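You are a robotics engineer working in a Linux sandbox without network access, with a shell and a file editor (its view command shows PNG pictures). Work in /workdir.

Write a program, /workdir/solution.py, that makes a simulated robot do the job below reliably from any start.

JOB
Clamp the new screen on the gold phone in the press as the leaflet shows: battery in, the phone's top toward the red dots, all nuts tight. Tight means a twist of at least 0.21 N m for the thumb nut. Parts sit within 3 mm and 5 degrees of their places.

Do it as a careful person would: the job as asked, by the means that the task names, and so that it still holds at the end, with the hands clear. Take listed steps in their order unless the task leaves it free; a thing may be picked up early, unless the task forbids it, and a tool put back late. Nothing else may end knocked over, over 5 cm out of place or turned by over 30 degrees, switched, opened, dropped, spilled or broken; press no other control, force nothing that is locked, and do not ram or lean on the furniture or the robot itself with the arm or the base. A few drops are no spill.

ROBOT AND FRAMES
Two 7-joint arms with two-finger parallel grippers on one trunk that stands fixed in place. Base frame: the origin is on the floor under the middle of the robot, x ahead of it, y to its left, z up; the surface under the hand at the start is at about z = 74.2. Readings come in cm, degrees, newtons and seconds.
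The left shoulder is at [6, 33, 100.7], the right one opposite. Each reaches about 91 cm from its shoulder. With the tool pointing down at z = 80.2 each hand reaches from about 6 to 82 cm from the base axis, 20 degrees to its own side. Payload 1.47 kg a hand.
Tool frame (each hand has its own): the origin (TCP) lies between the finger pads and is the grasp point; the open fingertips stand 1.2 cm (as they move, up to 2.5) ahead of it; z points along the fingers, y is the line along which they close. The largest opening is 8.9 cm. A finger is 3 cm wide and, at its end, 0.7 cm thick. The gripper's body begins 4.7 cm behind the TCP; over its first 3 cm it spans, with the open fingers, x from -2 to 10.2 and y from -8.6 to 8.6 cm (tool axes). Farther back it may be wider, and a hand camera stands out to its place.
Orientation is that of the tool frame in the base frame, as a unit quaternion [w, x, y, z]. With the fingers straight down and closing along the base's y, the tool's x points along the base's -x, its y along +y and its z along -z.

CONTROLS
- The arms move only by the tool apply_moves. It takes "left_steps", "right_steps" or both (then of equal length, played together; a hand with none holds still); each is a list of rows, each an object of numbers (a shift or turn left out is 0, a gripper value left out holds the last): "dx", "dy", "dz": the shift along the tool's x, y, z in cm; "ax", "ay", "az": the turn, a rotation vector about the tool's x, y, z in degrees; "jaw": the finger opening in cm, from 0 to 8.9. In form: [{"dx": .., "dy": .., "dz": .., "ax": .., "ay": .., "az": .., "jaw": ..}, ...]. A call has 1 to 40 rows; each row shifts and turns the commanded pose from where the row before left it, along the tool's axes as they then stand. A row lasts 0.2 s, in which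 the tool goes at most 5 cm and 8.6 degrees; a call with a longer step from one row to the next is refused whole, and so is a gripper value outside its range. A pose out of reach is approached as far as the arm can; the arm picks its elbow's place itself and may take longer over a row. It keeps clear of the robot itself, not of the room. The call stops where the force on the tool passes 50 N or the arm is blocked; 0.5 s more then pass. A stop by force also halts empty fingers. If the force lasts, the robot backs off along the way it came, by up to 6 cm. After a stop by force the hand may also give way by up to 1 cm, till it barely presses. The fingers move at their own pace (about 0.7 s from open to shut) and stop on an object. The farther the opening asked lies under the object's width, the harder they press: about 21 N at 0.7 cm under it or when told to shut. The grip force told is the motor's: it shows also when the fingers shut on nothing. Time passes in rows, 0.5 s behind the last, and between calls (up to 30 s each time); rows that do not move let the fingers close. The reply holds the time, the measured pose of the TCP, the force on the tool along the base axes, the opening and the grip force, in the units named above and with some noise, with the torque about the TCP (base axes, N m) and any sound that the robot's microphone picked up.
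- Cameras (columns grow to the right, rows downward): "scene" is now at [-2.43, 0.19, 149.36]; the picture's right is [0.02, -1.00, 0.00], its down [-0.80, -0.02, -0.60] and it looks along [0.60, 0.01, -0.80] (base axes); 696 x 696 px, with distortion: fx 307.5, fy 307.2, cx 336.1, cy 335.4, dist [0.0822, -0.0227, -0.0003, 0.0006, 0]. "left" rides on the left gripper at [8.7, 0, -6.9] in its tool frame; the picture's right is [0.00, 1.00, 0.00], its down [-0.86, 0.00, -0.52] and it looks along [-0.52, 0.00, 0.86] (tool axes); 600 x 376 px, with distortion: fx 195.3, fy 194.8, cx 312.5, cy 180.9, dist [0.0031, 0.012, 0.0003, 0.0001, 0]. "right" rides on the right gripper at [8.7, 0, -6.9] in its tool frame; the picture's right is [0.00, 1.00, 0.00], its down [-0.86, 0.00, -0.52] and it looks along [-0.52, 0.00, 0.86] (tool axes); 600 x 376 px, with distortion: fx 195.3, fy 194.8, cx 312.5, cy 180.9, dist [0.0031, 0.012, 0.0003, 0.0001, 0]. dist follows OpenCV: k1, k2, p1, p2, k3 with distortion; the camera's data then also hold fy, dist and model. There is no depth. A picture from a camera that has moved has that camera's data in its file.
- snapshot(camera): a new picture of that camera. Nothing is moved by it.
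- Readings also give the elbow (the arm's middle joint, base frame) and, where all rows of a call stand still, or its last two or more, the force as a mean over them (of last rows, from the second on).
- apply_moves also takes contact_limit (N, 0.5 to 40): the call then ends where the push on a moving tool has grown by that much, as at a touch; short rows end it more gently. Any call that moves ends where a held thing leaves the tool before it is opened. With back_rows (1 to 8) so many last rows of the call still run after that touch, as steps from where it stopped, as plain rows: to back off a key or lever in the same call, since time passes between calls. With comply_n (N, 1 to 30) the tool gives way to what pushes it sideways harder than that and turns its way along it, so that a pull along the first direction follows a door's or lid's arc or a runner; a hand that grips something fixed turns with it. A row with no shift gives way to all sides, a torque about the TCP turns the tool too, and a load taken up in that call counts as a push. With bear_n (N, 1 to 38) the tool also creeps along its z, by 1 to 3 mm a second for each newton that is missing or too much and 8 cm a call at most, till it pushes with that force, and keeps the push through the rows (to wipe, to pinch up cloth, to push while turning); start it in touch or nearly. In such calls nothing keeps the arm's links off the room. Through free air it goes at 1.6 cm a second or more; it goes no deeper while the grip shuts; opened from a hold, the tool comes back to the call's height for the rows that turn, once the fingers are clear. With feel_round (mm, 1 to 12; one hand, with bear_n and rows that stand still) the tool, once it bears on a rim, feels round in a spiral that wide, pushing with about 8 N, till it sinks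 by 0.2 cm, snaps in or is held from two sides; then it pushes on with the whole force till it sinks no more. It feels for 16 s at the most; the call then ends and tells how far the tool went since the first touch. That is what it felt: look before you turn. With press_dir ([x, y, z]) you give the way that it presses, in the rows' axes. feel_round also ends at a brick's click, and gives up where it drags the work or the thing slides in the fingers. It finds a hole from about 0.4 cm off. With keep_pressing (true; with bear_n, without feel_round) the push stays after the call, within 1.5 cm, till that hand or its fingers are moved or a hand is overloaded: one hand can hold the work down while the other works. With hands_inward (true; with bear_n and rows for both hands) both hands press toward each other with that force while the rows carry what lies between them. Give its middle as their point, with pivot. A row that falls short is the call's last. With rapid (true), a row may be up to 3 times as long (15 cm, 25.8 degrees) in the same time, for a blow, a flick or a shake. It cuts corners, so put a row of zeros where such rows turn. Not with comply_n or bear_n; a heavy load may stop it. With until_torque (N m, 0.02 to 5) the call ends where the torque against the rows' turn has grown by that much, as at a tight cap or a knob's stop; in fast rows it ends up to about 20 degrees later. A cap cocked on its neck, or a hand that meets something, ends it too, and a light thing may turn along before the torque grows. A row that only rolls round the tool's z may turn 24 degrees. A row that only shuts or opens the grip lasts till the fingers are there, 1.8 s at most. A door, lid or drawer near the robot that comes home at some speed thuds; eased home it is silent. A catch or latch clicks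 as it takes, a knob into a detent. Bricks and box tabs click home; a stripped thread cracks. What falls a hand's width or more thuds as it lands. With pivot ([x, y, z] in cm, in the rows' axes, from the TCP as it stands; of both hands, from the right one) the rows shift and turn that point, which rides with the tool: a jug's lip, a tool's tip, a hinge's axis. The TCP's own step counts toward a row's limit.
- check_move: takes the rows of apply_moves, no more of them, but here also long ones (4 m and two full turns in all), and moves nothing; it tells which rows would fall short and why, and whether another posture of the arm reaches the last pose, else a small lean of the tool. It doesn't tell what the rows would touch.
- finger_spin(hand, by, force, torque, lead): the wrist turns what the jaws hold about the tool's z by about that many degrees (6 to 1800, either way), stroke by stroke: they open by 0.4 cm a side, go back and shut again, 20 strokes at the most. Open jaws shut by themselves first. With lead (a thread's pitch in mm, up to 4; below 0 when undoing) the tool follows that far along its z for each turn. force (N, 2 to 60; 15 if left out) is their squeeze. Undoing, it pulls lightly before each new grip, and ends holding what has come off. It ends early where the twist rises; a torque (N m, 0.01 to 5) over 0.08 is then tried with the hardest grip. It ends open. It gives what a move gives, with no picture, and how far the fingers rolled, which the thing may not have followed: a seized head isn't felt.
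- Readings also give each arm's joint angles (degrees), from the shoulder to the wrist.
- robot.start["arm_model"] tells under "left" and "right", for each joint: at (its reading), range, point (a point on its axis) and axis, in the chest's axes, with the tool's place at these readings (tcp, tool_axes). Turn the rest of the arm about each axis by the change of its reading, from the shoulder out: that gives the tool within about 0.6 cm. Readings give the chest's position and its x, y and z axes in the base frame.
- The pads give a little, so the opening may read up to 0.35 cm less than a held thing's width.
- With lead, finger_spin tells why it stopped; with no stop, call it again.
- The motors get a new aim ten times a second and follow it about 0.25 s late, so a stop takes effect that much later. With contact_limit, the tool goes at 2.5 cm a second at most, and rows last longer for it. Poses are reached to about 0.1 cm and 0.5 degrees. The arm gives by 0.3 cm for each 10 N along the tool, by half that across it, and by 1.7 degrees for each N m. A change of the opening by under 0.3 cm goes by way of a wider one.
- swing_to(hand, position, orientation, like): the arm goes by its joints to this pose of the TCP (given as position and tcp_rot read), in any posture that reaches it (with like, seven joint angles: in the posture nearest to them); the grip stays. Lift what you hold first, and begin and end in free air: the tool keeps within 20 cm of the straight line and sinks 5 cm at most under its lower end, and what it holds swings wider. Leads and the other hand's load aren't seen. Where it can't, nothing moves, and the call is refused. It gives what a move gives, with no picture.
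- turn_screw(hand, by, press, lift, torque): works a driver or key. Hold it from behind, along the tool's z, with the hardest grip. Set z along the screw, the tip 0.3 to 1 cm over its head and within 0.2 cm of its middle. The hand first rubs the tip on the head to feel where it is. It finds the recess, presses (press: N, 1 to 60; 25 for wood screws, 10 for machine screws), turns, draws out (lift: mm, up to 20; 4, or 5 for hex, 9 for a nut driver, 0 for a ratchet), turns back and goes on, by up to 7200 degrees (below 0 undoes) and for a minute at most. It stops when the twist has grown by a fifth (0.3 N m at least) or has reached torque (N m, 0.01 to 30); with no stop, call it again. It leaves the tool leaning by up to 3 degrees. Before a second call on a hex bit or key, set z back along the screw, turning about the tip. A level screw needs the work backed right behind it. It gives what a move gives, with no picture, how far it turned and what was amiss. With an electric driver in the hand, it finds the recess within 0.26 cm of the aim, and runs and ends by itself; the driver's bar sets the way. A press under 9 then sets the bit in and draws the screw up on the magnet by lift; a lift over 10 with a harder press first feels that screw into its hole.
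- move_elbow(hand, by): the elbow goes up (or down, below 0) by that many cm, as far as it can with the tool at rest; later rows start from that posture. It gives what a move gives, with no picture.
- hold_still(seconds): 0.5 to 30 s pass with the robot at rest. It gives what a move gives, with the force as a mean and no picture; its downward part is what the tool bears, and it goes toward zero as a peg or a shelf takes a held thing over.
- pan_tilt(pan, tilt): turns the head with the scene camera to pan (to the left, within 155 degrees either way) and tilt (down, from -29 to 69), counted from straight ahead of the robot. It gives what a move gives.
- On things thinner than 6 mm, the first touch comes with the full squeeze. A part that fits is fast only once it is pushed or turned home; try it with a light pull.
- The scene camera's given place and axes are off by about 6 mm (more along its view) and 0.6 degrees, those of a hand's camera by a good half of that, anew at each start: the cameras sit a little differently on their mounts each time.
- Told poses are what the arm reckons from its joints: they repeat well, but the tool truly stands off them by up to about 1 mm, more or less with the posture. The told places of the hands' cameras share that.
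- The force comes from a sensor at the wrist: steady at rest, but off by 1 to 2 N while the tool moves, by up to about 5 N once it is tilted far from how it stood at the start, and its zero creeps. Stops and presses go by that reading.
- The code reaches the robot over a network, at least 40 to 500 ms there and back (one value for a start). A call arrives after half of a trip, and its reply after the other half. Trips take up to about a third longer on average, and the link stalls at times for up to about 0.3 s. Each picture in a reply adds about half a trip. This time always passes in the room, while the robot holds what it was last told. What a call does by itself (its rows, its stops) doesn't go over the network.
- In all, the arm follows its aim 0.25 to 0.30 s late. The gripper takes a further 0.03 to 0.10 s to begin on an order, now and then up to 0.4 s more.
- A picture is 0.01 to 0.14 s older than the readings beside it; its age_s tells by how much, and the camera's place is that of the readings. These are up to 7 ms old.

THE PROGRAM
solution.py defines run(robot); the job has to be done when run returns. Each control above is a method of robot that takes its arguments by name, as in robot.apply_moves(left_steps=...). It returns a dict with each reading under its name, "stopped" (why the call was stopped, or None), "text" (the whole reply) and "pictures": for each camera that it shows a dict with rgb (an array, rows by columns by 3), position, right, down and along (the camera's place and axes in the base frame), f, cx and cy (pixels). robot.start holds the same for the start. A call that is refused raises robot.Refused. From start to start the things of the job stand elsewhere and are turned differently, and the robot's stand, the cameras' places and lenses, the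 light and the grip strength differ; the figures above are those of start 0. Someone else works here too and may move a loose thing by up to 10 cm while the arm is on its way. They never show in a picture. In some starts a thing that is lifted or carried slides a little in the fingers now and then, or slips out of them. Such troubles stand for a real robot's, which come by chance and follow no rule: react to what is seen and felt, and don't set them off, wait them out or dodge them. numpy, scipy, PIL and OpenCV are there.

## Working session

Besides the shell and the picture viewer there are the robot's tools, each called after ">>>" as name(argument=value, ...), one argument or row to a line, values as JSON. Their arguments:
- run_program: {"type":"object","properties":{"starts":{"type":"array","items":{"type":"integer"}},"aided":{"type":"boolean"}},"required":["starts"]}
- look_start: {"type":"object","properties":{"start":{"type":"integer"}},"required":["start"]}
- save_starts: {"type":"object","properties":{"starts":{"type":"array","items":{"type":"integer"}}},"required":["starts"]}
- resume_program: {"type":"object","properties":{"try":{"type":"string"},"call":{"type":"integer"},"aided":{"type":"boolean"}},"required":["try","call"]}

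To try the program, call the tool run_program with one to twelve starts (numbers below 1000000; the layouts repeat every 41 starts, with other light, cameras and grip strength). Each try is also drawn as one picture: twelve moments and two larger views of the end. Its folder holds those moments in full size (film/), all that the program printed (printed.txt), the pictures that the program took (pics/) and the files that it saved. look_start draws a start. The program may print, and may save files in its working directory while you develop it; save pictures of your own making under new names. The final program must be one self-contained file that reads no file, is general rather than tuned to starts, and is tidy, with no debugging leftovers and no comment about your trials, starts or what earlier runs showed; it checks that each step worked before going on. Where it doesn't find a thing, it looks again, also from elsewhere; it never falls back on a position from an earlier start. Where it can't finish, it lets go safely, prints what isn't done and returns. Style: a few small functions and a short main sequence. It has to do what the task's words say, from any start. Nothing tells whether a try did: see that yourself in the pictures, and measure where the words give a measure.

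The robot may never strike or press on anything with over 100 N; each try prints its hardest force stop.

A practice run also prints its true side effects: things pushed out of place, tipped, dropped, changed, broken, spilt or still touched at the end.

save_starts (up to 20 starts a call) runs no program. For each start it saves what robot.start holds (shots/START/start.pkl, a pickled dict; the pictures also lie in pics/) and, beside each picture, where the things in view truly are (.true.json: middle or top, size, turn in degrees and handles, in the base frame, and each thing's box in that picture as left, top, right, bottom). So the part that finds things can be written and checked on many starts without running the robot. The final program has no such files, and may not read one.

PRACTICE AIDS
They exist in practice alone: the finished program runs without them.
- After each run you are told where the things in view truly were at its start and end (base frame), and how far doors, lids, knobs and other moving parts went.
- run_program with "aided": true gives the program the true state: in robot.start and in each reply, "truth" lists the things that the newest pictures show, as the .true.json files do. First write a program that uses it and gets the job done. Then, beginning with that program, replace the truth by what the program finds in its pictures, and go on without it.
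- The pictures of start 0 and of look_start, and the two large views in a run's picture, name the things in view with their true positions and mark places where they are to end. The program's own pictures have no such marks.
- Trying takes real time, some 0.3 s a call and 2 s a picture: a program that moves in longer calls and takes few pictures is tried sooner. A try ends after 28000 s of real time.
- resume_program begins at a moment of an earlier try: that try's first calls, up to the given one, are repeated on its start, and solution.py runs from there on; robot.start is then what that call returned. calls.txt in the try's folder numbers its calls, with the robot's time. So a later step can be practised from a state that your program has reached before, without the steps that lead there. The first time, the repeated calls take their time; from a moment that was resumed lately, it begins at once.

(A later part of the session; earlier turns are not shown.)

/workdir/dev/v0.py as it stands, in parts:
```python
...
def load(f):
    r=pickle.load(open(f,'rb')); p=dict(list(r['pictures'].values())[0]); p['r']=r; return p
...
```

```bash
cd /workdir && cat src/b_models.py src/c_vision.py
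```

```text
# ---------------------------------------------------------------- what the things look like

# Colour mixes that fall across an edge from its inside to its outside; ANY stands for any change of colour.
MIXES = np.array([[1, -1, 0], [0.5, 0.5, -1], [-1, 0, 1], [1, -1, 0], [0.33, 0.34, 0.33], [0, 0, 0]])
RED, YELLOW, BLUE, NOT_GREEN, LIGHT, ANY = range(6)
FULL_CONTRAST = np.array([0.3, 0.25, 0.25, 0.1, 0.1, 0.06])
# Where an edge shows: always; on the sides away from the camera; on the sides toward it.
ALWAYS, FAR, NEAR = range(3)


def edge(points, normals, z, mix, sign=1, side=ALWAYS):
    """Rows of x, y, z, outward normal x and y, colour mix, sign of its fall, and side."""
    return np.column_stack(np.broadcast_arrays(*points.T, z, *normals.T, mix, sign, side)).astype(float)


def circle(x, y, radius, mix, sign=1, z=0.0, side=ALWAYS, count=16):
    angles = np.arange(count) * 2 * np.pi / count
    normals = np.column_stack([np.cos(angles), np.sin(angles)])
    return edge([x, y] + radius * normals, normals, z, mix, sign, side)


def line(start, end, mix, sign=1, z=0.0, side=ALWAYS, count=8):
    """A straight edge with its inside on the left."""
    way = np.subtract(end, start)
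    points = start + np.linspace(0, 1, count)[:, None] * way
    return edge(points, np.tile([way[1], -way[0]], (count, 1)) / norm(way), z, mix, sign, side)


def oblong(x, y, length, width, mix, sign=1, z=0.0, side=ALWAYS, corner=0.3, count=10):
    a, b = length / 2, width / 2
    c, d = a - corner, b - corner
    sides = [((a, -d), (a, d)), ((c, b), (-c, b)), ((-a, d), (-a, -d)), ((-c, -b), (c, -b))]
    return np.vstack([line(np.add(p, (x, y)), np.add(q, (x, y)), mix, sign, z, side, count) for p, q in sides])


def outline(length, width, height, mix, sign=1, corner=0.7):
    """The silhouette of a slab: its top edges on the far sides and its bottom edges on the near ones."""
    return np.vstack([oblong(0, 0, length, width, mix, sign, 0, FAR, corner),
                      oblong(0, 0, length, width, mix, sign, -height, NEAR, corner)])


class Shape:
    """A kind of thing: its size, the turn after which it looks the same (0: round), and its groups of edges."""

    def __init__(self, name, size, period, marks, details=()):
        self.name, self.size, self.period, self.marks = name, size, period, marks
        self.edges = np.vstack([*marks, *details])
        self.height = size[2]

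    def boxes(self, pose):
        a, b, z = self.size[0] / 2, self.size[1] / 2, (-self.height, 0)
        if self is STOP:
            return [box((-a, a), (-b, b), z, pose)] + [box((s * 2.97, s * a), (b, 2.45), z, pose) for s in (1, -1)]
        if self.period == 0:
            return [box((-a, a), (-0.58 * a, 0.58 * a), z, pose @ frame(yaw=yaw)) for yaw in (0, 60, 120)]
        return [box((-a, a), (-b, b), z, pose)]


LONG, WIDE = 12.38, 5.84
STUDS = [(3.8, 4.8), (-3.8, -4.8), (3.8, -4.8), (-3.8, 4.8)]
PINS = [(7.5, 2.0), (7.5, -2.0), (-7.5, 2.0), (-7.5, -2.0)]
STUD_TOP, PIN_TOP = 6.1, 1.1

PRESS = Shape("press", (18.54, 12.96, 1.2), 360,
              [circle(7.6, 5.2, 0.8, RED, count=20), circle(7.6, -5.2, 0.8, RED, count=20),
               oblong(0, 0, 18.54, 12.96, NOT_GREEN, side=FAR, corner=0.9, count=20)],
              [circle(x, y, 0.75, LIGHT, z=2.85, count=20) for x, y in STUDS]
              + [circle(x, y, 0.325, LIGHT, z=6.12, side=FAR, count=14) for x, y in STUDS]
              + [circle(x, y, 0.28, LIGHT, z=1.01, count=10) for x, y in PINS]
              + [circle(0, y, 0.46, LIGHT, z=-0.53, count=12) for y in (7.7, -7.7)])
STOP = Shape("end stop", (7.4, 2.4, 2.3), 360,
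             [circle(2, -0.05, 0.345, LIGHT, -1, count=12), circle(-2, -0.05, 0.345, LIGHT, -1, count=12),
              np.vstack([line((-3.4, -1.2), (3.4, -1.2), LIGHT), line((2.6, 1.2), (-2.6, 1.2), LIGHT),
                         line((3.7, -0.9), (3.7, 2.1), LIGHT, count=5), line((-3.7, 2.1), (-3.7, -0.9), LIGHT, count=5)]),
              np.vstack([line((2.975, 2.2), (2.975, 1.5), LIGHT, count=3), line((-2.975, 1.5), (-2.975, 2.2), LIGHT, count=3),
                         line((3.45, 2.45), (3.2, 2.45), LIGHT, count=2), line((-3.2, 2.45), (-3.45, 2.45), LIGHT, count=2)])])
PAD = Shape("silicone pad", (LONG, WIDE, 0.5), 180, [outline(LONG, WIDE, 0.5, RED)])
PHONE = Shape("phone", (LONG, WIDE, 0.6), 360,
              [circle(5.1, -1.7, 0.4, RED, z=-0.1, count=12),
               np.vstack([line((3.4, 0.87), (-4.4, 0.87), LIGHT, z=-0.1, count=14),
                          line((3.87, -2.2), (3.87, 0.6), LIGHT, z=-0.1)]),
               oblong(0, 0, LONG, WIDE, ANY, side=FAR, corner=1.0)])
BATTERY = Shape("battery", (8.6, 3.35, 0.4), 360,
                [oblong(3.8, 0, 0.72, 2.44, RED, corner=0.22, count=6), outline(8.6, 3.35, 0.4, ANY, corner=0.4)])
SCREEN = Shape("screen", (LONG, WIDE, 0.3), 360,
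               [oblong(5.4, -1.8, 1.08, 1.04, RED, corner=0.25, count=4), oblong(0, 0, 9.0, 5.06, LIGHT, -1),
                oblong(0, 0, LONG, WIDE, LIGHT, side=FAR, corner=1.0)])
PLATE = Shape("press plate", (LONG, WIDE, 1.0), 180, [oblong(0, 0, LONG, WIDE, ANY, corner=0.7)],
              [oblong(0, 0, LONG, WIDE, ANY, z=-1.0, side=NEAR, corner=0.7)])
BAR = Shape("clamp bar", (12.2, 2.0, 1.2), 180,
            [circle(4.8, 0, 0.48, BLUE, -1), circle(-4.8, 0, 0.48, BLUE, -1), oblong(0, 0, 12.2, 2.0, BLUE, corner=0.4)])
BUFFER = Shape("rubber buffer", (1.92, 1.92, 1.0), 0,
               [circle(0, 0, 0.96, YELLOW, count=32), circle(0, 0, 0.46, YELLOW, -1, count=24)])
NUT = Shape("thumb nut", (2.76, 2.76, 1.5), 0,
            [circle(0, 0, 1.385, YELLOW, count=36), circle(0, 0, 0.41, YELLOW, -1, count=24)])


# ---------------------------------------------------------------- seeing

def told_camera(picture):
    return pose_of(np.column_stack([picture["right"], picture["down"], picture["along"]]), picture["position"])


class View:
    """A hand camera's picture with the camera's corrected pose, the tool's pose and the boxes that hide things."""

    def __init__(self, picture, fix, tool, blinds, gains):
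        self.picture, self.tool, self.blinds = picture, tool, blinds
        self.told = told_camera(picture)
        self.camera = self.told @ fix
        self.rgb = (picture["rgb"] * gains).astype(np.float32)

    def project(self, points, camera=None):
        p, local = self.picture, carry(inv(self.camera if camera is None else camera), points)
        x, y = np.clip(local[:, :2] / np.maximum(local[:, 2:], 0.1), -4, 4).T
        (k1, k2, p1, p2, k3), r2 = p["dist"], x * x + y * y
        scale = 1 + r2 * (k1 + r2 * (k2 + r2 * k3))
        return np.column_stack([p["f"] * (x * scale + 2 * p1 * x * y + p2 * (r2 + 2 * x * x)) + p["cx"],
                                p["fy"] * (y * scale + p1 * (r2 + 2 * y * y) + 2 * p2 * x * y) + p["cy"]])

    def colours(self, pixels):
        """The colours at a 2-D array of pixel places."""
        return cv2.remap(self.rgb, pixels.astype(np.float32), None, cv2.INTER_CUBIC, borderMode=cv2.BORDER_REPLICATE)

    def shows(self, points, blinds=()):
        pixels, size = self.project(points), np.array(self.rgb.shape[1::-1])
        inside = ((pixels > 4) & (pixels < size - 5)).all(1)
        return inside & ~screened(points, self.camera[:3, 3], [*self.blinds, *blinds])


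def find_edges(view, shape, pose, reach, blinds):
    """The shape's edge points in view, the strongest edge within reach of each, its normal, and whether it is one."""
    edges = shape.edges
    points, normals = carry(pose, edges[:, :3]), edges[:, 3:5] @ pose[:3, :2].T
    far = ((points - view.camera[:3, 3]) * normals).sum(1) > 0
    keep = view.shows(points, blinds) & (edges[:, 7] != np.where(far, NEAR, FAR))
    edges, points, normals = edges[keep], points[keep], normals[keep]
    if not keep.any():
        return edges[:, :3], np.zeros((0, 2)), np.zeros((0, 2)), keep[:0]
    pixels = view.project(points)
    along = view.project(points + 0.02 * np.cross(pose[:3, 2], normals)) - pixels
    across = along[:, ::-1] * [1, -1] / (norm(along, axis=1)[:, None] + 1e-9)
    across *= np.sign(((view.project(points + 0.02 * normals) - pixels) * across).sum(1))[:, None]
    steps = np.arange(-reach - 1, reach + 1.1, 0.25)
    profile = view.colours(pixels[:, None] + steps[:, None] * across[:, None])
    fall, mix = profile[:, :-8] - profile[:, 8:], edges[:, 5].astype(int)
    strength = np.where(mix[:, None] == ANY, norm(fall, axis=2) / 1.7,
                        (fall * MIXES[mix][:, None]).sum(2) * edges[:, 6:7])
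    best = strength.argmax(1)
    peak, rows = np.clip(best, 1, strength.shape[1] - 2), np.arange(len(best))
    before, top, after = (strength[rows, peak + k] for k in (-1, 0, 1))
    shift = steps[peak + 4] + 0.125 * np.clip((before - after) / (before - 2 * top + after - 1e-9), -1, 1)
    return edges[:, :3], pixels + shift[:, None] * across, across, (best == peak) & (top > 8)


def misses(view, found, pose, camera=None):
    """How many pixels the edge points of a shape at this pose lie off the edges found."""
    points, pixels, across, real = found
    return ((view.project(carry(pose, points[real]), camera) - pixels[real]) * across[real]).sum(1)


def fit(view, shape, guess, spread, reaches=(4, 3, 2, 1.5), blinds=()):
    """The pose near the guess that fits the edges best, and the share of the shape's edges that agree with it.

    spread tells how far the guess may be off in its own x, y, z, yaw, pitch and roll."""
    spread, change = np.array(spread), np.zeros(6)
    for reach in reaches:
        found = find_edges(view, shape, guess @ frame(*change * spread), reach, blinds)
        if found[3].sum() < 12:
            return guess, 0.0
        change = least_squares(lambda c: np.r_[misses(view, found, guess @ frame(*c * spread)), 0.4 * c], change,
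                               loss="cauchy", f_scale=reach / 4, max_nfev=12).x
    pose = guess @ frame(*change * spread)
    agreeing = (abs(misses(view, found, pose)) < 0.8).sum()
    return pose, agreeing / max(len(found[0]), 0.45 * len(shape.edges))


def match(view, shape, plane, span, yaws, cell):
    """Maps, over a patch of a plane, of how well the shape's marks show there, and at which yaw they do best."""
    rim = int((norm(shape.size[:2]) / 2 + 1.5) / cell)
    xs, ys = ((np.arange(-rim, round(2 * s / cell) + rim + 1) * cell - s) for s in span)
    grid = np.stack(np.meshgrid(xs, ys, [0.0], indexing="ij"), -1).reshape(-1, 3)
    top = view.colours(view.project(carry(plane, grid)).reshape(len(xs), len(ys), 2))
    rows, columns, contrasts = len(xs) - 2 * rim, len(ys) - 2 * rim, {}

    def contrast(mix, sign, step):
        if (mix, sign, step) not in contrasts:
            inner, outer = np.roll(top, step, (0, 1)), np.roll(top, (-step[0], -step[1]), (0, 1))
            fall = norm(inner - outer, axis=2) / 1.7 if mix == ANY else sign * (inner - outer) @ MIXES[mix]
            level = (inner + outer).mean(2) + 30
            contrasts[mix, sign, step] = np.clip(fall / level / FULL_CONTRAST[mix], -0.5, 1).astype(np.float32)
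        return contrasts[mix, sign, step]

    best, best_yaw = np.zeros((rows, columns), np.float32), np.zeros((rows, columns))
    for yaw in yaws:
        turn, score = frame(yaw=yaw)[:2, :2].T, np.ones_like(best)
        for mark in shape.marks:
            mark, total = mark[mark[:, 7] != NEAR], np.zeros_like(best)
            places = np.rint(mark[:, :2] @ turn / cell).astype(int) + rim
            steps = np.rint(mark[:, 3:5] @ turn * max(1.2, 0.2 / cell)).astype(int)
            for (i, j), step, (mix, sign) in zip(places, steps, mark[:, 5:7].astype(int)):
                total += contrast(mix, sign, tuple(step))[i:i + rows, j:j + columns]
            score *= np.maximum(total / len(mark), 0)
        best_yaw[score > best], best = yaw, np.maximum(best, score)
    return best ** (1 / len(shape.marks)), best_yaw


def detect(view, shape, plane, span, yaws=None, cell=0.2, count=8):
    """The best places for the shape within span of the plane's origin, as (score, pose), the best first."""
    if yaws is None:
        yaws = np.arange(0, shape.period or 1, 3)
    score, yaw = match(view, shape, plane, span, yaws, cell)
    found = []
    while len(found) < count and score.max() > 0.35:
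        i, j = np.unravel_index(score.argmax(), score.shape)
        found.append((float(score[i, j]), plane @ frame(i * cell - span[0], j * cell - span[1], 0, yaw[i, j])))
        cv2.circle(score, (int(j), int(i)), int(0.8 * shape.size[1] / cell), 0, -1)
    return found


def white_balance(rgb):
    """Gains that make the bench, the largest pale surface in view, grey."""
    pixels = rgb[::4, ::4].reshape(-1, 3).astype(float)
    pale = pixels[(np.ptp(pixels, axis=1) < 0.3 * pixels.max(1)) & (pixels.min(1) > 70) & (pixels.max(1) < 245)]
    grey = np.median(pale, axis=0) if len(pale) else np.ones(3)
    return grey.mean() / grey
```

```bash
cd /workdir && cat dev/lib1.py dev/t1.py dev/sheet.py
```

```text
import numpy as np, cv2, pickle, time
from scipy.spatial.transform import Rotation as Rot
np.set_printoptions(precision=2,suppress=True)
def q2R(q): return Rot.from_quat([q[1],q[2],q[3],q[0]]).as_matrix()
def R2q(R):
    x,y,z,w=Rot.from_matrix(R).as_quat(); return [float(w),float(x),float(y),float(z)]
def Rz(a): return Rot.from_euler('z',a,degrees=True).as_matrix()
def Ry(a): return Rot.from_euler('y',a,degrees=True).as_matrix()
def Rx(a): return Rot.from_euler('x',a,degrees=True).as_matrix()
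FLIP=np.diag([1.,-1,-1])
def tool(yaw,tilt=0): return Rz(yaw)@Ry(-tilt)@FLIP     # yaw 0: camera on the far side; tilt>0: fingers lean outward
def rodr(v): return cv2.Rodrigues(np.asarray(v,float))[0]
def rvec(R): return Rot.from_matrix(R).as_rotvec()
def ext(w): return -2.99+5.5*np.sqrt(1-((w/2-.9)/5.5)**2)
class Kin:
    def __init__(s,start,h):
        m=start['arm_model'][h]; o=np.array(start['chest position'])
        s.at=np.radians(m['at']); s.P=np.array(m['point'])+o; s.A=np.array(m['axis']); s.A/=np.linalg.norm(s.A,axis=1)[:,None]
        s.tcp=np.array(m['tcp'])+o; s.R=np.array(m['tool_axes']).T; s.lim=np.radians(m['range'])
    def fk(s,q):
        R=np.eye(3); t=np.zeros(3); P=[];A=[]
        for i in range(7):
            P.append(R@s.P[i]+t); A.append(R@s.A[i])
            Ri=rodr(s.A[i]*(q[i]-s.at[i])); t=t+R@(s.P[i]-Ri@s.P[i]); R=R@Ri
        return R@s.tcp+t,R@s.R,np.array(P),np.array(A)
    def ik(s,p,R):
        az=np.arctan2(p[1]-s.P[0,1],p[0]-s.P[0,0])
        q=np.radians([0,30,0,90,0,60,0.]); q[0]=az*s.A[0,2]
        _,R0,_,A=s.fk(q); x=R0.T@R[:,0]; q[6]=np.arctan2(x[1],x[0])*np.sign(A[6]@R0[:,2])
        free=[0,1,3,4,5,6]
        for it in range(60):
            t,Rt,P,A=s.fk(q); e=np.r_[p-t,30*rvec(R@Rt.T)]
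            if abs(e).max()<.01: break
            J=np.c_[np.cross(A,t-P),30*A].T[:,free]
            d=np.linalg.solve(J.T@J+2*np.eye(6),J.T@e); q[free]+=d/max(1,abs(d).max()/.4)
        q[6]=(q[6]+np.pi)%(2*np.pi)-np.pi
        return np.degrees(q),abs(e).max()
class Bot:
    def __init__(s,robot):
        s.r=robot; s.last=robot.start; s.kin={h:Kin(pickle.loads(START),h) if 'arm_model' not in robot.start else Kin(robot.start,h) for h in ('left','right')}
    def pose(s,h): return np.array(s.last[h+'_position'],float), q2R(s.last[h+'_tcp_rot'])
    def call(s,name,**kw):
        t=time.time(); s.last=getattr(s.r,name)(**kw)
        if s.last['stopped']: print('STOP',s.last['stopped'])
        return s.last
    def rows(s,h,p,R,jaw=None,step=4.0,astep=8.0):
        p0,R0=s.pose(h); rv=rvec(R0.T@R)
        n=int(max(1,np.ceil(np.linalg.norm(p-p0)/step),np.ceil(np.degrees(np.linalg.norm(rv))/astep)))
        out=[]; Rc=R0
        for i in range(n):
            d=Rc.T@((p-p0)/n); a=np.degrees(rv/n)
            row=dict(dx=d[0],dy=d[1],dz=d[2],ax=a[0],ay=a[1],az=a[2])
            if jaw is not None: row['jaw']=jaw
            out.append({k:float(v) for k,v in row.items()})
            Rc=Rc@rodr(rv/n)
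        return out
    def go(s,h,p,R,jaw=None,step=4.0,settle=0,**kw):
        rows=s.rows(h,np.array(p,float),R,jaw,step)+[{}]*settle
        return s.call('apply_moves',**{h+'_steps':rows},**kw)
    def jaw(s,h,w): return s.call('apply_moves',**{h+'_steps':[{'jaw':w},{},{}]})
    def swing(s,h,p,R):
        q,e=s.kin[h].ik(np.array(p,float),R)
        if e>.05: print('IK fail',h,p,e,q); return None
        t=s.last['t']
        try: r=s.call('swing_to',hand=h,position=[float(v) for v in p],orientation=R2q(R),like=[float(v) for v in q])
        except s.r.Refused as ex: print('REFUSED',ex); return None
        print('swing',h,np.array(p,float),'->',r[h+'_position'],q.round(0),r[h+'_joint angles'],'dt',round(r['t']-t,1))
        return r
    def snap(s,cam,name=None):
        r=s.r.snapshot(camera=cam); pic=r['pictures'][cam]
        if name: pickle.dump(dict(s.last,**r),open(name+'.pkl','wb'))
        return pic
import pickle,json,time,sys
for f in 'a_geometry b_models c_vision'.split(): exec(open(f'src/{f}.py').read())
np.set_printoptions(precision=2,suppress=True,linewidth=170)
C=pickle.load(open('dev/cal0.pkl','rb'))
def fixof(h):
    c=C[h][4:]; return pose_of(Rotation.from_rotvec(c[3:]).as_matrix(),c[:3])
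def V(f):
    r=pickle.load(open(f+'.pkl','rb')); h,p=list(r['pictures'].items())[0]
    return View(p,fixof(h),None,[],white_balance(p['rgb']))
def ov(v,items,s=4,pad=10):
    uv=[]
    for sh,T in items:
        e=sh.edges; P=carry(T,e[:,:3]); far=((P-v.camera[:3,3])*(e[:,3:5]@T[:3,:2].T)).sum(1)>0
        uv.append(v.project(P[e[:,7]!=np.where(far,NEAR,FAR)]))
    uv=np.vstack(uv); x0,y0=np.maximum(uv.min(0)-pad,0).astype(int); x1,y1=(uv.max(0)+pad).astype(int)
    im=cv2.resize(v.picture['rgb'][y0:y1,x0:x1,::-1],None,fx=s,fy=s,interpolation=cv2.INTER_CUBIC).copy()
    for u,w in uv: cv2.circle(im,(int((u-x0+.5)*s),int((w-y0+.5)*s)),1,(255,0,255),-1)
    return im
def sheet(ims,out='ov.png',W=1800):
    rows=[[]]
    for im in ims:
        if sum(i.shape[1] for i in rows[-1])+im.shape[1]>W: rows.append([])
        rows[-1].append(im[:,:W])
    R=[]
    for r in rows:
        if not r: continue
        H=max(i.shape[0] for i in r); c=np.zeros((H,W,3),np.uint8); x=0
        for i in r: c[:i.shape[0],x:x+i.shape[1]]=i; x+=i.shape[1]
        R.append(c)
    cv2.imwrite(out,np.vstack(R))
def show(T): return np.r_[T[:3,3],yaw_of(T),lean_of(T)]
if __name__=='__main__':
  B='runs/006_start0/'
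  for n in ('sl0','sr0'):
    v=V(B+n)
    for sh,z in ((PRESS,74.2),(STOP,74.1),(PAD,75.5),(PHONE,75.5),(BATTERY,75.5),(SCREEN,75.5),(PLATE,75.5),(BAR,74.1),(BUFFER,74.1),(NUT,74.1)):
        t=time.time(); d=detect(v,sh,frame(58,4.5,z+sh.height),(36,52),count=6); t=time.time()-t
        print(n,sh.name,round(t,1))
        for s,T in d:
            T2,q=fit(v,sh,T,(.5,.5,.1,3,1,1),(2,1.5)); print('    ',round(s,2),round(q,2),show(T2))
import sys,pickle
from PIL import Image,ImageDraw
d=sys.argv[1]; names=sys.argv[2:]
W=Image.new('RGB',(1800,376*((len(names)+2)//3)))
for i,n in enumerate(names):
    r=pickle.load(open(f'{d}/{n}.pkl','rb')); p=list(r['pictures'].values())[0]
    im=Image.fromarray(p['rgb']); ImageDraw.Draw(im).text((5,360),n,fill=(255,0,255))
    W.paste(im,((i%3)*600,(i//3)*376))
W.save('ov.png')
```

View /workdir/start0/pics/000_scene.png

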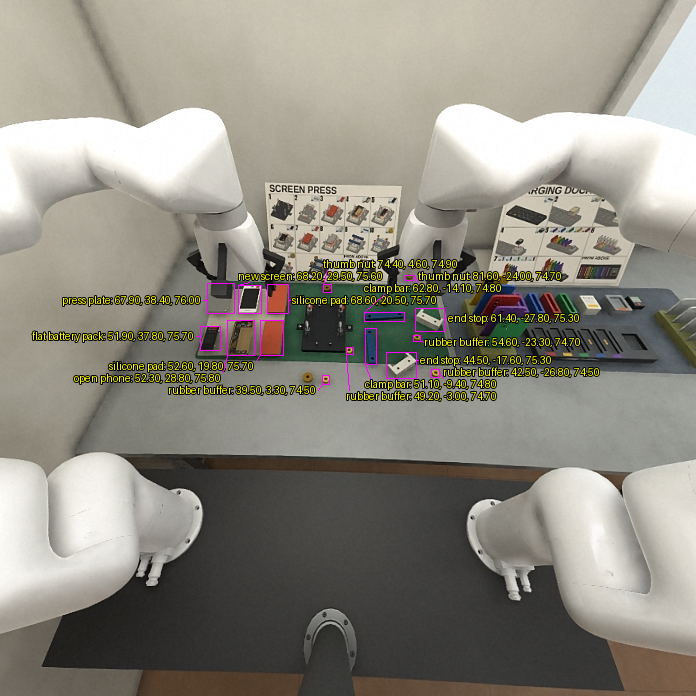

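```bash
cd /workdir && ls runs/006_start0 runs/005_start0 && python dev/sheet.py runs/006_start0 sl0 sr0 sr1 sr2 sr3 sr4 f0 f1 f2 f3 f4 f5
```

```text
runs/005_start0:
calls.txt
e0.pkl
e1.pkl
e2.pkl
e3.pkl
e4.pkl
e5.pkl
e6.pkl
film
film.png
p0.pkl
p1.pkl
p10.pkl
p11.pkl
p2.pkl
p3.pkl
p4.pkl
p5.pkl
p6.pkl
p7.pkl
p8.pkl
p9.pkl
pics
printed.txt
solution.py
t0.pkl
t1.pkl
t2.pkl
t3.pkl
t4.pkl
t5.pkl
t6.pkl

runs/006_start0:
calls.txt
f0.pkl
f1.pkl
f2.pkl
f3.pkl
f4.pkl
f5.pkl
f6.pkl
f7.pkl
film
film.png
h0.pkl
h1.pkl
h2.pkl
h3.pkl
h4.pkl
left0.pkl
left1.pkl
left2.pkl
left3.pkl
lefty0.pkl
lefty1.pkl
lefty2.pkl
lefty3.pkl
lefty4.pkl
pics
printed.txt
right0.pkl
right1.pkl
right3.pkl
righty0.pkl
righty1.pkl
righty2.pkl
righty3.pkl
righty4.pkl
sl0.pkl
solution.py
sr0.pkl
sr1.pkl
sr2.pkl
sr3.pkl
sr4.pkl
sr5.pkl
```

View /workdir/ov.png

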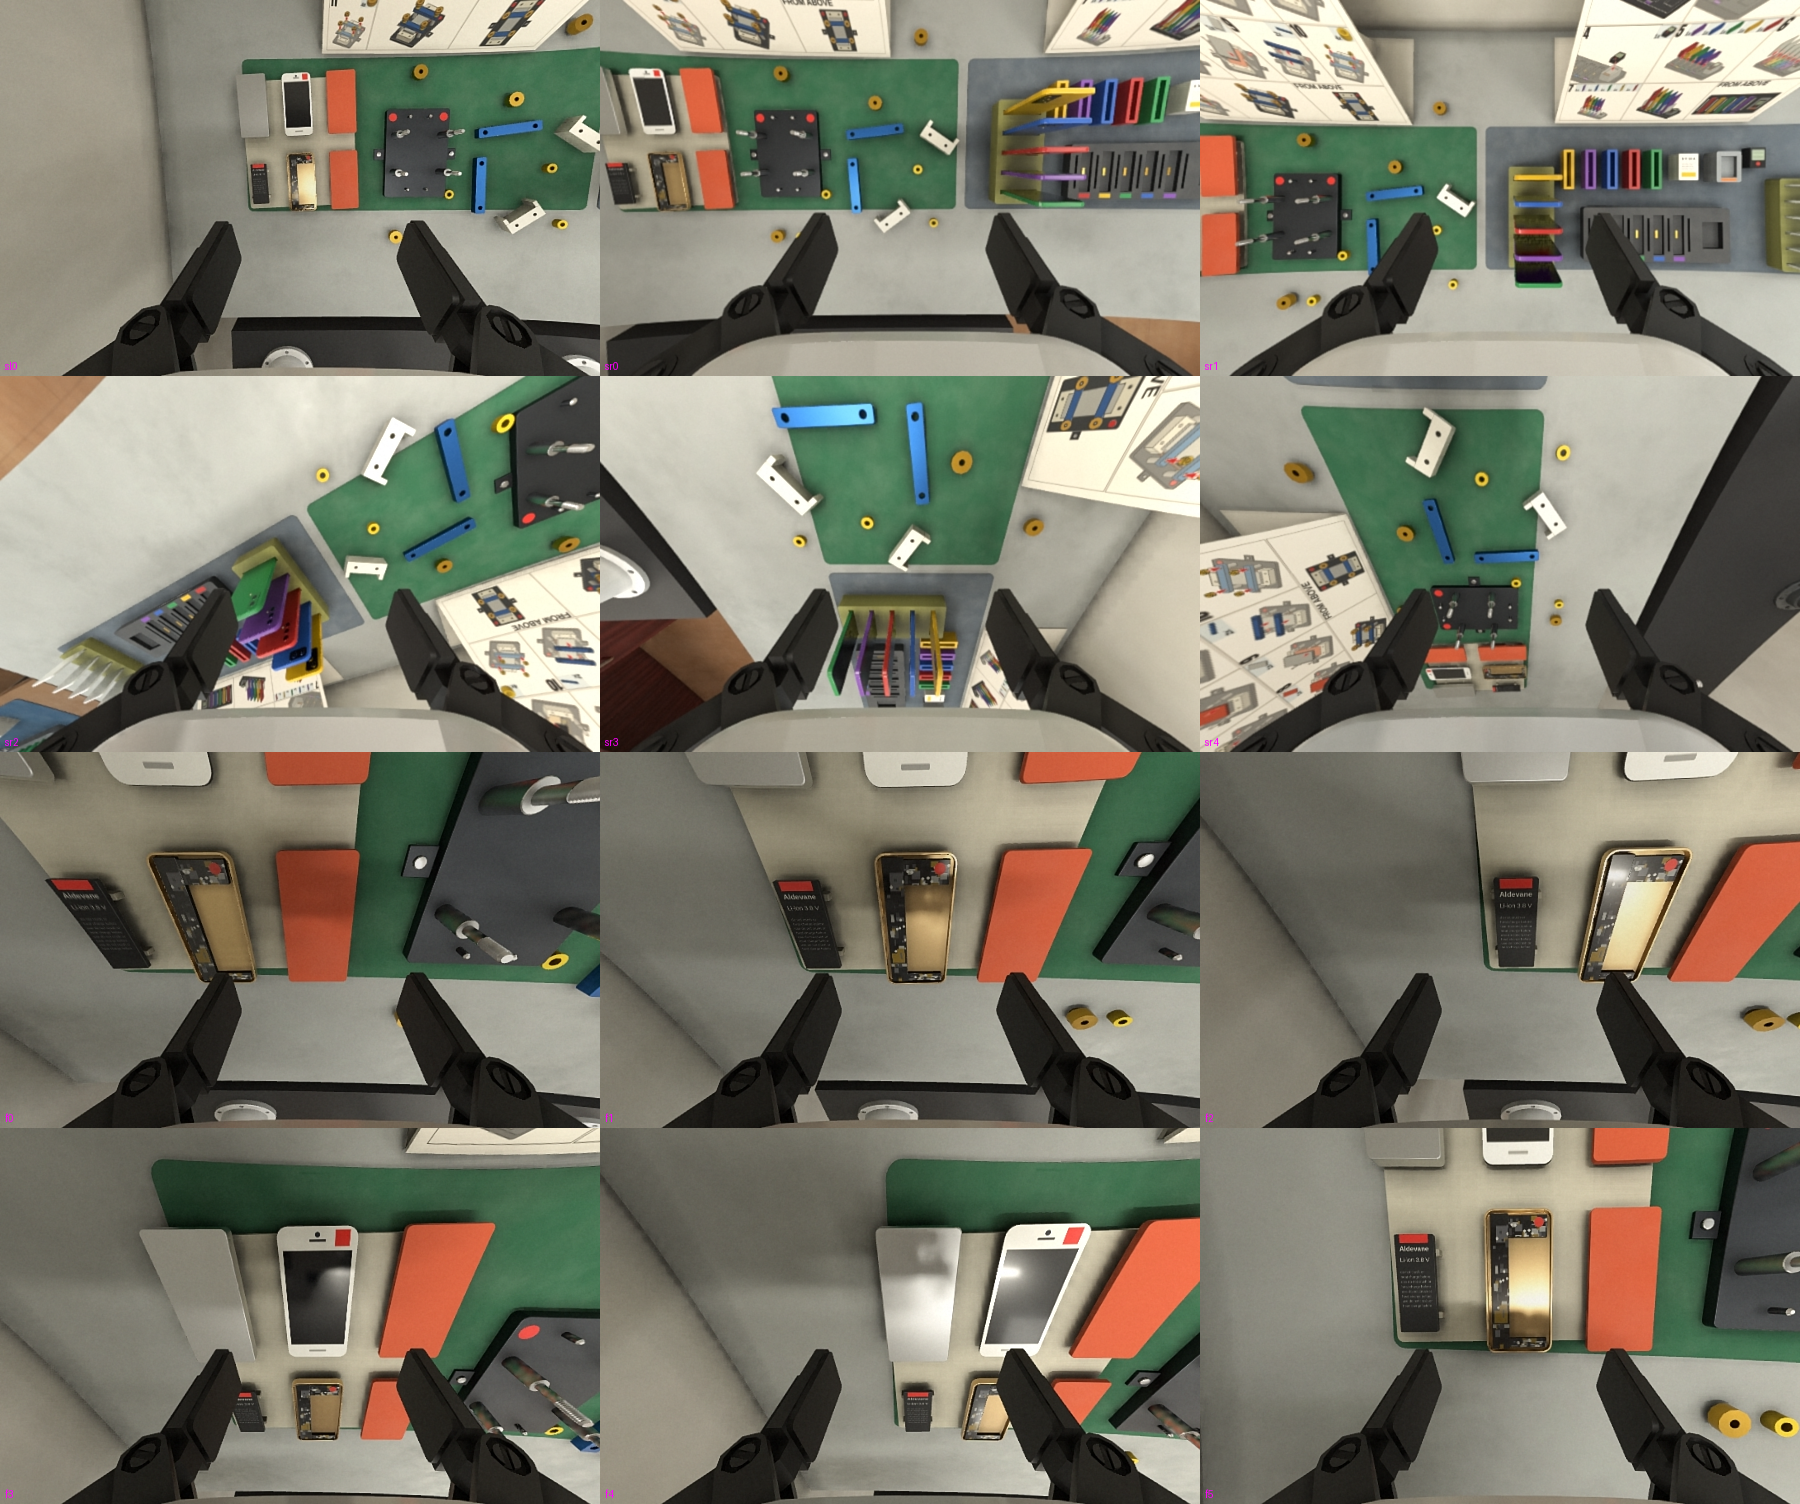

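```bash
cd /workdir && cat runs/008_start0/solution.py | sed -n '68,100p'; head -90 runs/008_start0/printed.txt
```

```text
        return r
    def snap(s,cam,name=None):
        r=s.r.snapshot(camera=cam); pic=r['pictures'][cam]
        if name: pickle.dump(dict(s.last,**r),open(name+'.pkl','wb'))
        return pic

def run(robot):
    b=Bot(robot); h='left'; L=[]
    def err(p,R):
        a,A=b.pose(h); return np.r_[a-p,np.degrees(rvec(A@R.T))]
    p=np.array([58,4.5,90.]); R=tool(0)
    b.swing(h,p,R)
    for k,s,n in (('dx',.025,18),('dy',.025,18),('dz',.025,18),('az',.15,12),('ay',.15,12)):
        for i in range(2*n):
            d=s*(1 if i<n else -1)
            b.call('apply_moves',left_steps=[{k:d}]); L.append((k,d,err(p,R),b.last['left_joint angles']))
    pickle.dump(L,open('L.pkl','wb'))
swing left [58.   4.5 90. ] -> [58.03, 4.48, 89.98] [29. 27.  0. 92. -0. 61. 29.] [29.3, 26.9, -0.8, 92.1, 0.5, 60.8, 28.4] dt 4.3
```

```bash
cd /workdir && ls shots/0 shots/0/pics; head -c 900 shots/0/pics/*scene.true.json; echo; cat dev/m4.py
```

```text
shots/0:
pics
start.pkl

shots/0/pics:
000_left.json
000_left.png
000_left.true.json
000_right.json
000_right.png
000_right.true.json
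000_scene.json
000_scene.png
000_scene.true.json
{"time_s": 0.0, "things": [{"name": "end stop", "centre": [44.5, -17.6, 75.3], "size": [7.4, 3.7, 2.3], "yaw": 128.0, "tilt": 3, "foot_top_z": [74.0, 76.6], "box": [386, 352, 416, 378]}, {"name": "end stop", "centre": [61.4, -27.8, 75.3], "size": [7.4, 3.7, 2.3], "yaw": 56.0, "tilt": 0, "foot_top_z": [74.2, 76.5], "box": [415, 308, 444, 331]}, {"name": "silicone pad", "centre": [52.6, 19.8, 75.7], "size": [5.8, 12.4, 0.5], "yaw": -88.0, "tilt": 0, "foot_top_z": [75.5, 76.0], "box": [260, 320, 283, 355]}, {"name": "silicone pad", "centre": [68.6, 20.5, 75.7], "size": [5.8, 12.4, 0.5], "yaw": -88.0, "tilt": 0, "foot_top_z": [75.5, 76.0], "box": [267, 284, 288, 313]}, {"name": "open phone", "centre": [52.3, 28.8, 75.8], "size": [5.8, 12.4, 0.6], "yaw": -88.0, "tilt": 0, "foot_top_z": [75.5, 76.1], "box": [227, 320, 254, 355]}, {"name": "flat battery pack", "centre": [51.9, 37.8, 75.7], "siz
import sys; sys.path.insert(0,'dev')
from v0 import *
np.set_printoptions(precision=3,suppress=True)
D='runs/006_start0/'
G=dict(dx=7.6,dy=5.2,dr=.8,L=9.25,W=6.46,sx=3.8,sy=4.8,sz=2.85,sr=.75,px=7.5,py=2.0,pz=1.02,pr=.28,tz=6.1,tr=.32,by=7.7,bz=-.55,br=.47)
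def model(g):
    out=[]
    for s in (1,-1):
        out.append(('red',1,40,*circle([g['dx'],s*g['dy'],0],g['dr'])))
        out.append(('green',-1,12,*seg([-8.5,s*g['W'],0],[8.5,s*g['W'],0],[0,s,0],24)))
        out.append(('green',-1,12,*seg([s*g['L'],-5.5,0],[s*g['L'],5.5,0],[s,0,0],20)))
        out.append(('lum',1,50,*circle([0,s*g['by'],g['bz']],g['br'],12)))
        for t in (1,-1):
            out.append(('lum',1,40,*circle([t*g['sx'],s*g['sy'],g['sz']],g['sr'],20)))
            out.append(('lum',1,40,*circle([t*g['px'],s*g['py'],g['pz']],g['pr'],10)))
            out.append(('lum',1,40,*circle([t*g['sx'],s*g['sy'],g['tz']],g['tr'],14)))
    return out
def cal(names,x=None,freec=True,freeg=False):
    P=[load(D+n+'.pkl') for n in names]
    for p in P:
        im=p['rgb'].astype(float); p['ch']={'red':im[...,0]-im[...,1],'green':im[...,1]-im[...,0],'lum':im.mean(2)}
    keys=list(G)
    rs=[9,7,5,4,3,2,2,1.5,1.5] if x is None else [2,1.5,1.5]
    if x is None: x=np.r_[58.1,4.6,75.4,0,np.zeros(6)]
    x=np.r_[x[:10],[G[k] for k in keys]]
    free=np.r_[np.ones(4),np.ones(6)*freec,np.ones(len(keys))*freeg]>0
    def unpack(x): return x[:4],x[4:10],dict(zip(keys,x[10:]))
    for it,rng in enumerate(rs):
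        pose,c,g=unpack(x); obs=[]
        for p in P:
            o,_=campose(p,c); L=[]
            for j,(chn,sg,th,X,N) in enumerate(model(g)):
                Xw,R=place(X,pose); Nw=N@R.T
                uv,n,w=search(p,p['ch'][chn],Xw,Nw,c,rng,sg); ok=w>th
                away=np.sum(Nw*(Xw-o),1)>0
                if chn=='green' or abs(X[0,2]-g['tz'])<1e-6: ok&=away
                if rng>4.5 and chn=='lum': ok&=False
                L.append((uv,n,ok))
            obs.append([np.concatenate([l[k] for l in L]) for k in range(3)])
        x0=x.copy()
        def res(y):
            x=x0.copy(); x[free]=y
            pose,c,g=unpack(x); Xw,_=place(np.vstack([m[3] for m in model(g)]),pose)
            return np.concatenate([np.sum((proj(p,Xw[ok],c)-uv[ok])*n[ok],1) for p,(uv,n,ok) in zip(P,obs)]+[(x-x0)*.3])
        s=least_squares(res,x[free],loss='cauchy',f_scale=max(.3,rng/6)); x[free]=s.x
    print(names if len(names)<3 else len(names),len(s.fun),round(np.median(abs(s.fun)),3),x[:3],round(np.degrees(x[3]),2),x[4:7],np.degrees(x[7:10]))
    if freeg: print({k:round(float(v),3) for k,v in unpack(x)[2].items()})
    return x[:10]
if __name__=='__main__':
    C={}
    for h in ('left','right'):
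        ns=[h+k for k in ['0','y0','y1','y2','y3','y4','1','2','3'] if h+k!='right2']
        x=cal(ns); C[h]=x
        cal(ns,x,freeg=True)
        cal([h+k for k in ['0','y1','y3','y4','1']])
        for n in ns: cal([n],x,False)
    pickle.dump(C,open('dev/cal0.pkl','wb'))
```

```bash
cd /workdir && python -c "
import pickle,numpy as np
np.set_printoptions(precision=2,suppress=True,linewidth=150)
L=pickle.load(open('runs/008_start0/L.pkl','rb'))
prev=None;c=0
for k,d,e,q in L:
    c+=d
    if prev is None or abs(e-prev).max()>.025: print(k,round(c,3),e)
    prev=e
"; cat runs/007_start0/solution.py | sed -n '75,120p'; cat runs/007_start0/printed.txt | head -70
```

```text
dx 0.025 [ 0.02 -0.01  0.02 -0.23 -0.23 -0.11]
dx 0.1 [ 0.1  -0.02  0.   -0.23 -0.11 -0.11]
dx 0.125 [ 0.1  -0.02  0.01 -0.23 -0.23 -0.11]
dx 0.225 [ 0.22  0.    0.   -0.23 -0.11 -0.11]
dx 0.25 [ 0.22 -0.01  0.01 -0.23 -0.23 -0.11]
dx 0.35 [ 0.3  -0.02 -0.01 -0.23 -0.11 -0.11]
dx 0.375 [ 0.3  -0.03  0.   -0.23 -0.23 -0.11]
dx 0.3 [ 0.2  -0.03  0.01 -0.23 -0.23 -0.11]
dx 0.175 [ 0.11 -0.01  0.03 -0.23 -0.23 -0.11]
dx 0.05 [-0.01 -0.04  0.02 -0.23 -0.23 -0.11]
dy 0.125 [ 0.02 -0.13  0.03 -0.23 -0.11 -0.11]
dy 0.15 [ 0.02 -0.12  0.03 -0.23 -0.23 -0.11]
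dy 0.25 [ 0.03 -0.23 -0.01 -0.23 -0.11 -0.11]
dy 0.275 [ 0.03 -0.21 -0.01 -0.23 -0.23 -0.11]
dy 0.375 [-0.01 -0.34  0.   -0.23 -0.11 -0.11]
dy 0.4 [-0.01 -0.32  0.   -0.23 -0.23 -0.11]
dy 0.325 [ 0.01 -0.2   0.01 -0.23 -0.23 -0.11]
dy 0.2 [ 0.02 -0.09  0.01 -0.23 -0.23 -0.11]
dy 0.075 [ 0.01 -0.02  0.   -0.23 -0.23 -0.11]
dz 0.1 [ 0.   -0.04 -0.12 -0.23 -0.11 -0.11]
dz 0.125 [ 0.01 -0.04 -0.1  -0.23 -0.23 -0.11]
dz 0.225 [ 0.02 -0.02 -0.21 -0.23 -0.11 -0.11]
dz 0.25 [ 0.03 -0.03 -0.19 -0.23 -0.23 -0.11]
dz 0.35 [ 0.   -0.03 -0.3  -0.23 -0.11 -0.11]
dz 0.375 [ 0.01 -0.03 -0.29 -0.23 -0.23 -0.11]
dz 0.3 [ 0.02 -0.02 -0.2  -0.23 -0.23 -0.11]
dz 0.175 [ 0.01 -0.03 -0.08 -0.23 -0.23 -0.11]
dz 0.05 [ 0.01 -0.02  0.01 -0.23 -0.23 -0.11]
az 0.45 [ 0.   -0.03 -0.01 -0.23 -0.23 -0.57]
az 1.05 [ 0.   -0.03  0.   -0.23 -0.23 -1.15]
az 1.5 [ 0.   -0.03 -0.01 -0.23 -0.23 -1.6 ]
az 1.2 [ 0.   -0.03 -0.01 -0.23 -0.23 -1.15]
az 0.75 [ 0.01 -0.03 -0.01 -0.23 -0.23 -0.57]
az 0.15 [ 0.01 -0.03 -0.01 -0.23 -0.23 -0.11]
ay 0.6 [-0.01 -0.02  0.   -0.23 -0.69 -0.11]
ay 1.05 [-0.01 -0.03  0.01 -0.23 -1.15 -0.11]
ay 1.5 [-0.02 -0.04  0.   -0.23 -1.6  -0.11]
ay 1.65 [-0.03 -0.03  0.   -0.23 -1.72 -0.11]
ay 1.2 [-0.02 -0.03  0.   -0.23 -1.26 -0.11]
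ay 0.75 [-0.02 -0.03 -0.01 -0.23 -0.57 -0.11]
ay 0.6 [-0.01 -0.03  0.   -0.23 -0.69 -0.11]
ay 0.3 [ 0.   -0.03 -0.01 -0.23 -0.23 -0.11]
    b=Bot(robot); h='left'
    np.set_printoptions(precision=2,suppress=True,linewidth=150)
    def err(p,R):
        a,A=b.pose(h); return np.r_[a-p,np.degrees(rvec(A@R.T))]
    for p,y in (([58,4.5,90],0),([52,20,84],10),([66,0,88],-90)):
        p=np.array(p,float); R=tool(y)
        b.swing(h,p,R); print('swing',err(p,R))
        b.call('hold_still',seconds=1); print('hold ',err(p,R))
        b.call('apply_moves',left_steps=[{}]*3); print('zero ',err(p,R))
        for i in range(5):
            b.go(h,p,R,settle=1); print('corr ',err(p,R))
        print('descend in steps')
        for i in range(8):
            b.call('apply_moves',left_steps=[{'dz':.1}]*3); print('  ',err(p,R))
        print('descend w contact limit')
        for i in range(3):
            b.call('apply_moves',left_steps=[{'dz':.1}]*5,contact_limit=3); print('  ',err(p,R))
        print('x steps')
        for i in range(10):
            b.call('apply_moves',left_steps=[{'dx':.03*(1 if i<5 else -1)}]); print('  ',err(p,R))
        print('yaw steps')
        for i in range(6):
            b.call('apply_moves',left_steps=[{'az':.2*(1 if i<3 else -1)}]); print('  ',err(p,R))
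swing left [58.   4.5 90. ] -> [57.99, 4.53, 89.97] [29. 27.  0. 92. -0. 61. 29.] [29.6, 27.1, -1.1, 91.7, 0.4, 61.5, 28.7] dt 4.3
swing [-0.01  0.03 -0.03  0.23  0.23  0.23]
hold  [-0.02  0.02 -0.01  0.23  0.23  0.11]
zero  [-0.02  0.02 -0.01  0.23  0.23  0.11]
corr  [-0.02 -0.01 -0.02 -0.34 -0.34  0.11]
corr  [-0.01 -0.01  0.06  0.23  0.23 -0.34]
corr  [ 0.03 -0.01 -0.01 -0.34  0.11  0.11]
corr  [ 0.01 -0.01 -0.01  0.23 -0.46  0.11]
corr  [ 0.02 -0.01 -0.03  0.23  0.23  0.11]
descend in steps
   [ 0.04  0.03 -0.35  0.23  0.23  0.11]
   [ 0.03 -0.01 -0.59  0.23  0.23  0.11]
   [ 0.04  0.   -0.95  0.23  0.23  0.11]
   [ 0.04 -0.01 -1.16  0.23  0.11  0.11]
   [ 0.03  0.03 -1.56  0.23  0.11  0.11]
   [ 0.02  0.02 -1.8   0.23  0.11  0.11]
   [ 0.    0.02 -2.12  0.23  0.23  0.11]
   [ 0.04  0.02 -2.44  0.23  0.23  0.11]
descend w contact limit
   [ 0.03  0.03 -2.89  0.23  0.11  0.11]
   [ 0.01  0.02 -3.43  0.23  0.23  0.11]
   [ 0.04  0.01 -3.94  0.23  0.23  0.11]
x steps
   [ 0.04  0.   -3.91  0.23  0.11  0.11]
   [ 0.04  0.01 -3.92  0.23  0.11  0.11]
   [ 0.04  0.01 -3.92  0.23  0.11  0.11]
   [ 0.13  0.01 -3.93  0.23  0.11  0.11]
   [ 0.13  0.01 -3.93  0.23  0.11  0.11]
   [ 0.13  0.01 -3.93  0.23  0.11  0.11]
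   [ 0.07  0.03 -3.93  0.23  0.23  0.23]
   [ 0.04  0.01 -3.91  0.23  0.11  0.11]
   [ 0.04  0.01 -3.92  0.23  0.11  0.11]
   [ 0.04  0.01 -3.92  0.23  0.11  0.11]
yaw steps
   [-0.05  0.02 -3.94  0.23  0.11 -0.46]
   [-0.04  0.02 -3.92  0.23  0.11 -0.46]
   [-0.05  0.02 -3.93  0.23  0.11 -0.46]
   [-0.05  0.02 -3.92  0.23  0.11 -0.46]
   [-0.05  0.02 -3.92  0.23  0.11 -0.46]
   [-0.05  0.02 -3.92  0.23  0.11 -0.46]
swing left [52. 20. 84.] -> [51.99, 19.9, 84.0] [ 16.  12.   0. 125.  -0.  43.  26.] [16.4, 11.8, -0.5, 125.0, 0.3, 43.2, 25.8] dt 2.3
swing [-0.01 -0.1   0.   -0.11 -0.01  0.1 ]
hold  [-0.01 -0.09 -0.01 -0.11 -0.01  0.1 ]
zero  [ 0.01  0.05 -0.02 -0.11 -0.01  0.1 ]
corr  [ 0.01  0.03 -0.02 -0.11 -0.01  0.1 ]
corr  [ 0.01 -0.06  0.    0.11  0.01 -0.13]
corr  [ 0.01 -0.06  0.    0.11  0.01 -0.13]
corr  [-0.11  0.06  0.01  0.11  0.01 -0.13]
corr  [ 0.05 -0.07  0.03  0.11  0.01 -0.13]
descend in steps
   [ 0.09 -0.06 -0.31  0.11  0.01 -0.13]
   [ 0.07 -0.03 -0.52  0.11  0.01 -0.13]
   [ 0.07 -0.05 -0.91  0.11  0.01 -0.13]
   [ 0.08 -0.05 -1.2   0.12 -0.1  -0.13]
   [ 0.11 -0.08 -1.45  0.11  0.01 -0.13]
   [ 0.07 -0.08 -1.78  0.11  0.01 -0.13]
   [ 0.1  -0.06 -2.08  0.11  0.01 -0.13]
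   [ 0.09 -0.06 -2.41  0.11  0.01 -0.13]
descend w contact limit
   [ 0.02 -0.07 -2.83  0.11  0.01 -0.13]
   [ 0.05 -0.05 -3.38  0.11  0.01 -0.13]
   [ 0.07 -0.06 -3.85  0.11  0.01 -0.13]
x steps
   [ 0.08 -0.06 -3.83  0.11  0.01 -0.13]
   [ 0.08 -0.06 -3.83  0.11  0.01 -0.13]
   [ 0.2   0.04 -3.92  0.11  0.01 -0.13]
   [ 0.19  0.02 -3.91  0.11  0.01 -0.13]
   [ 0.19  0.02 -3.91  0.11  0.01 -0.13]
   [ 0.19  0.02 -3.91  0.11  0.01 -0.13]
   [ 0.19  0.02 -3.91  0.11  0.01 -0.13]
```

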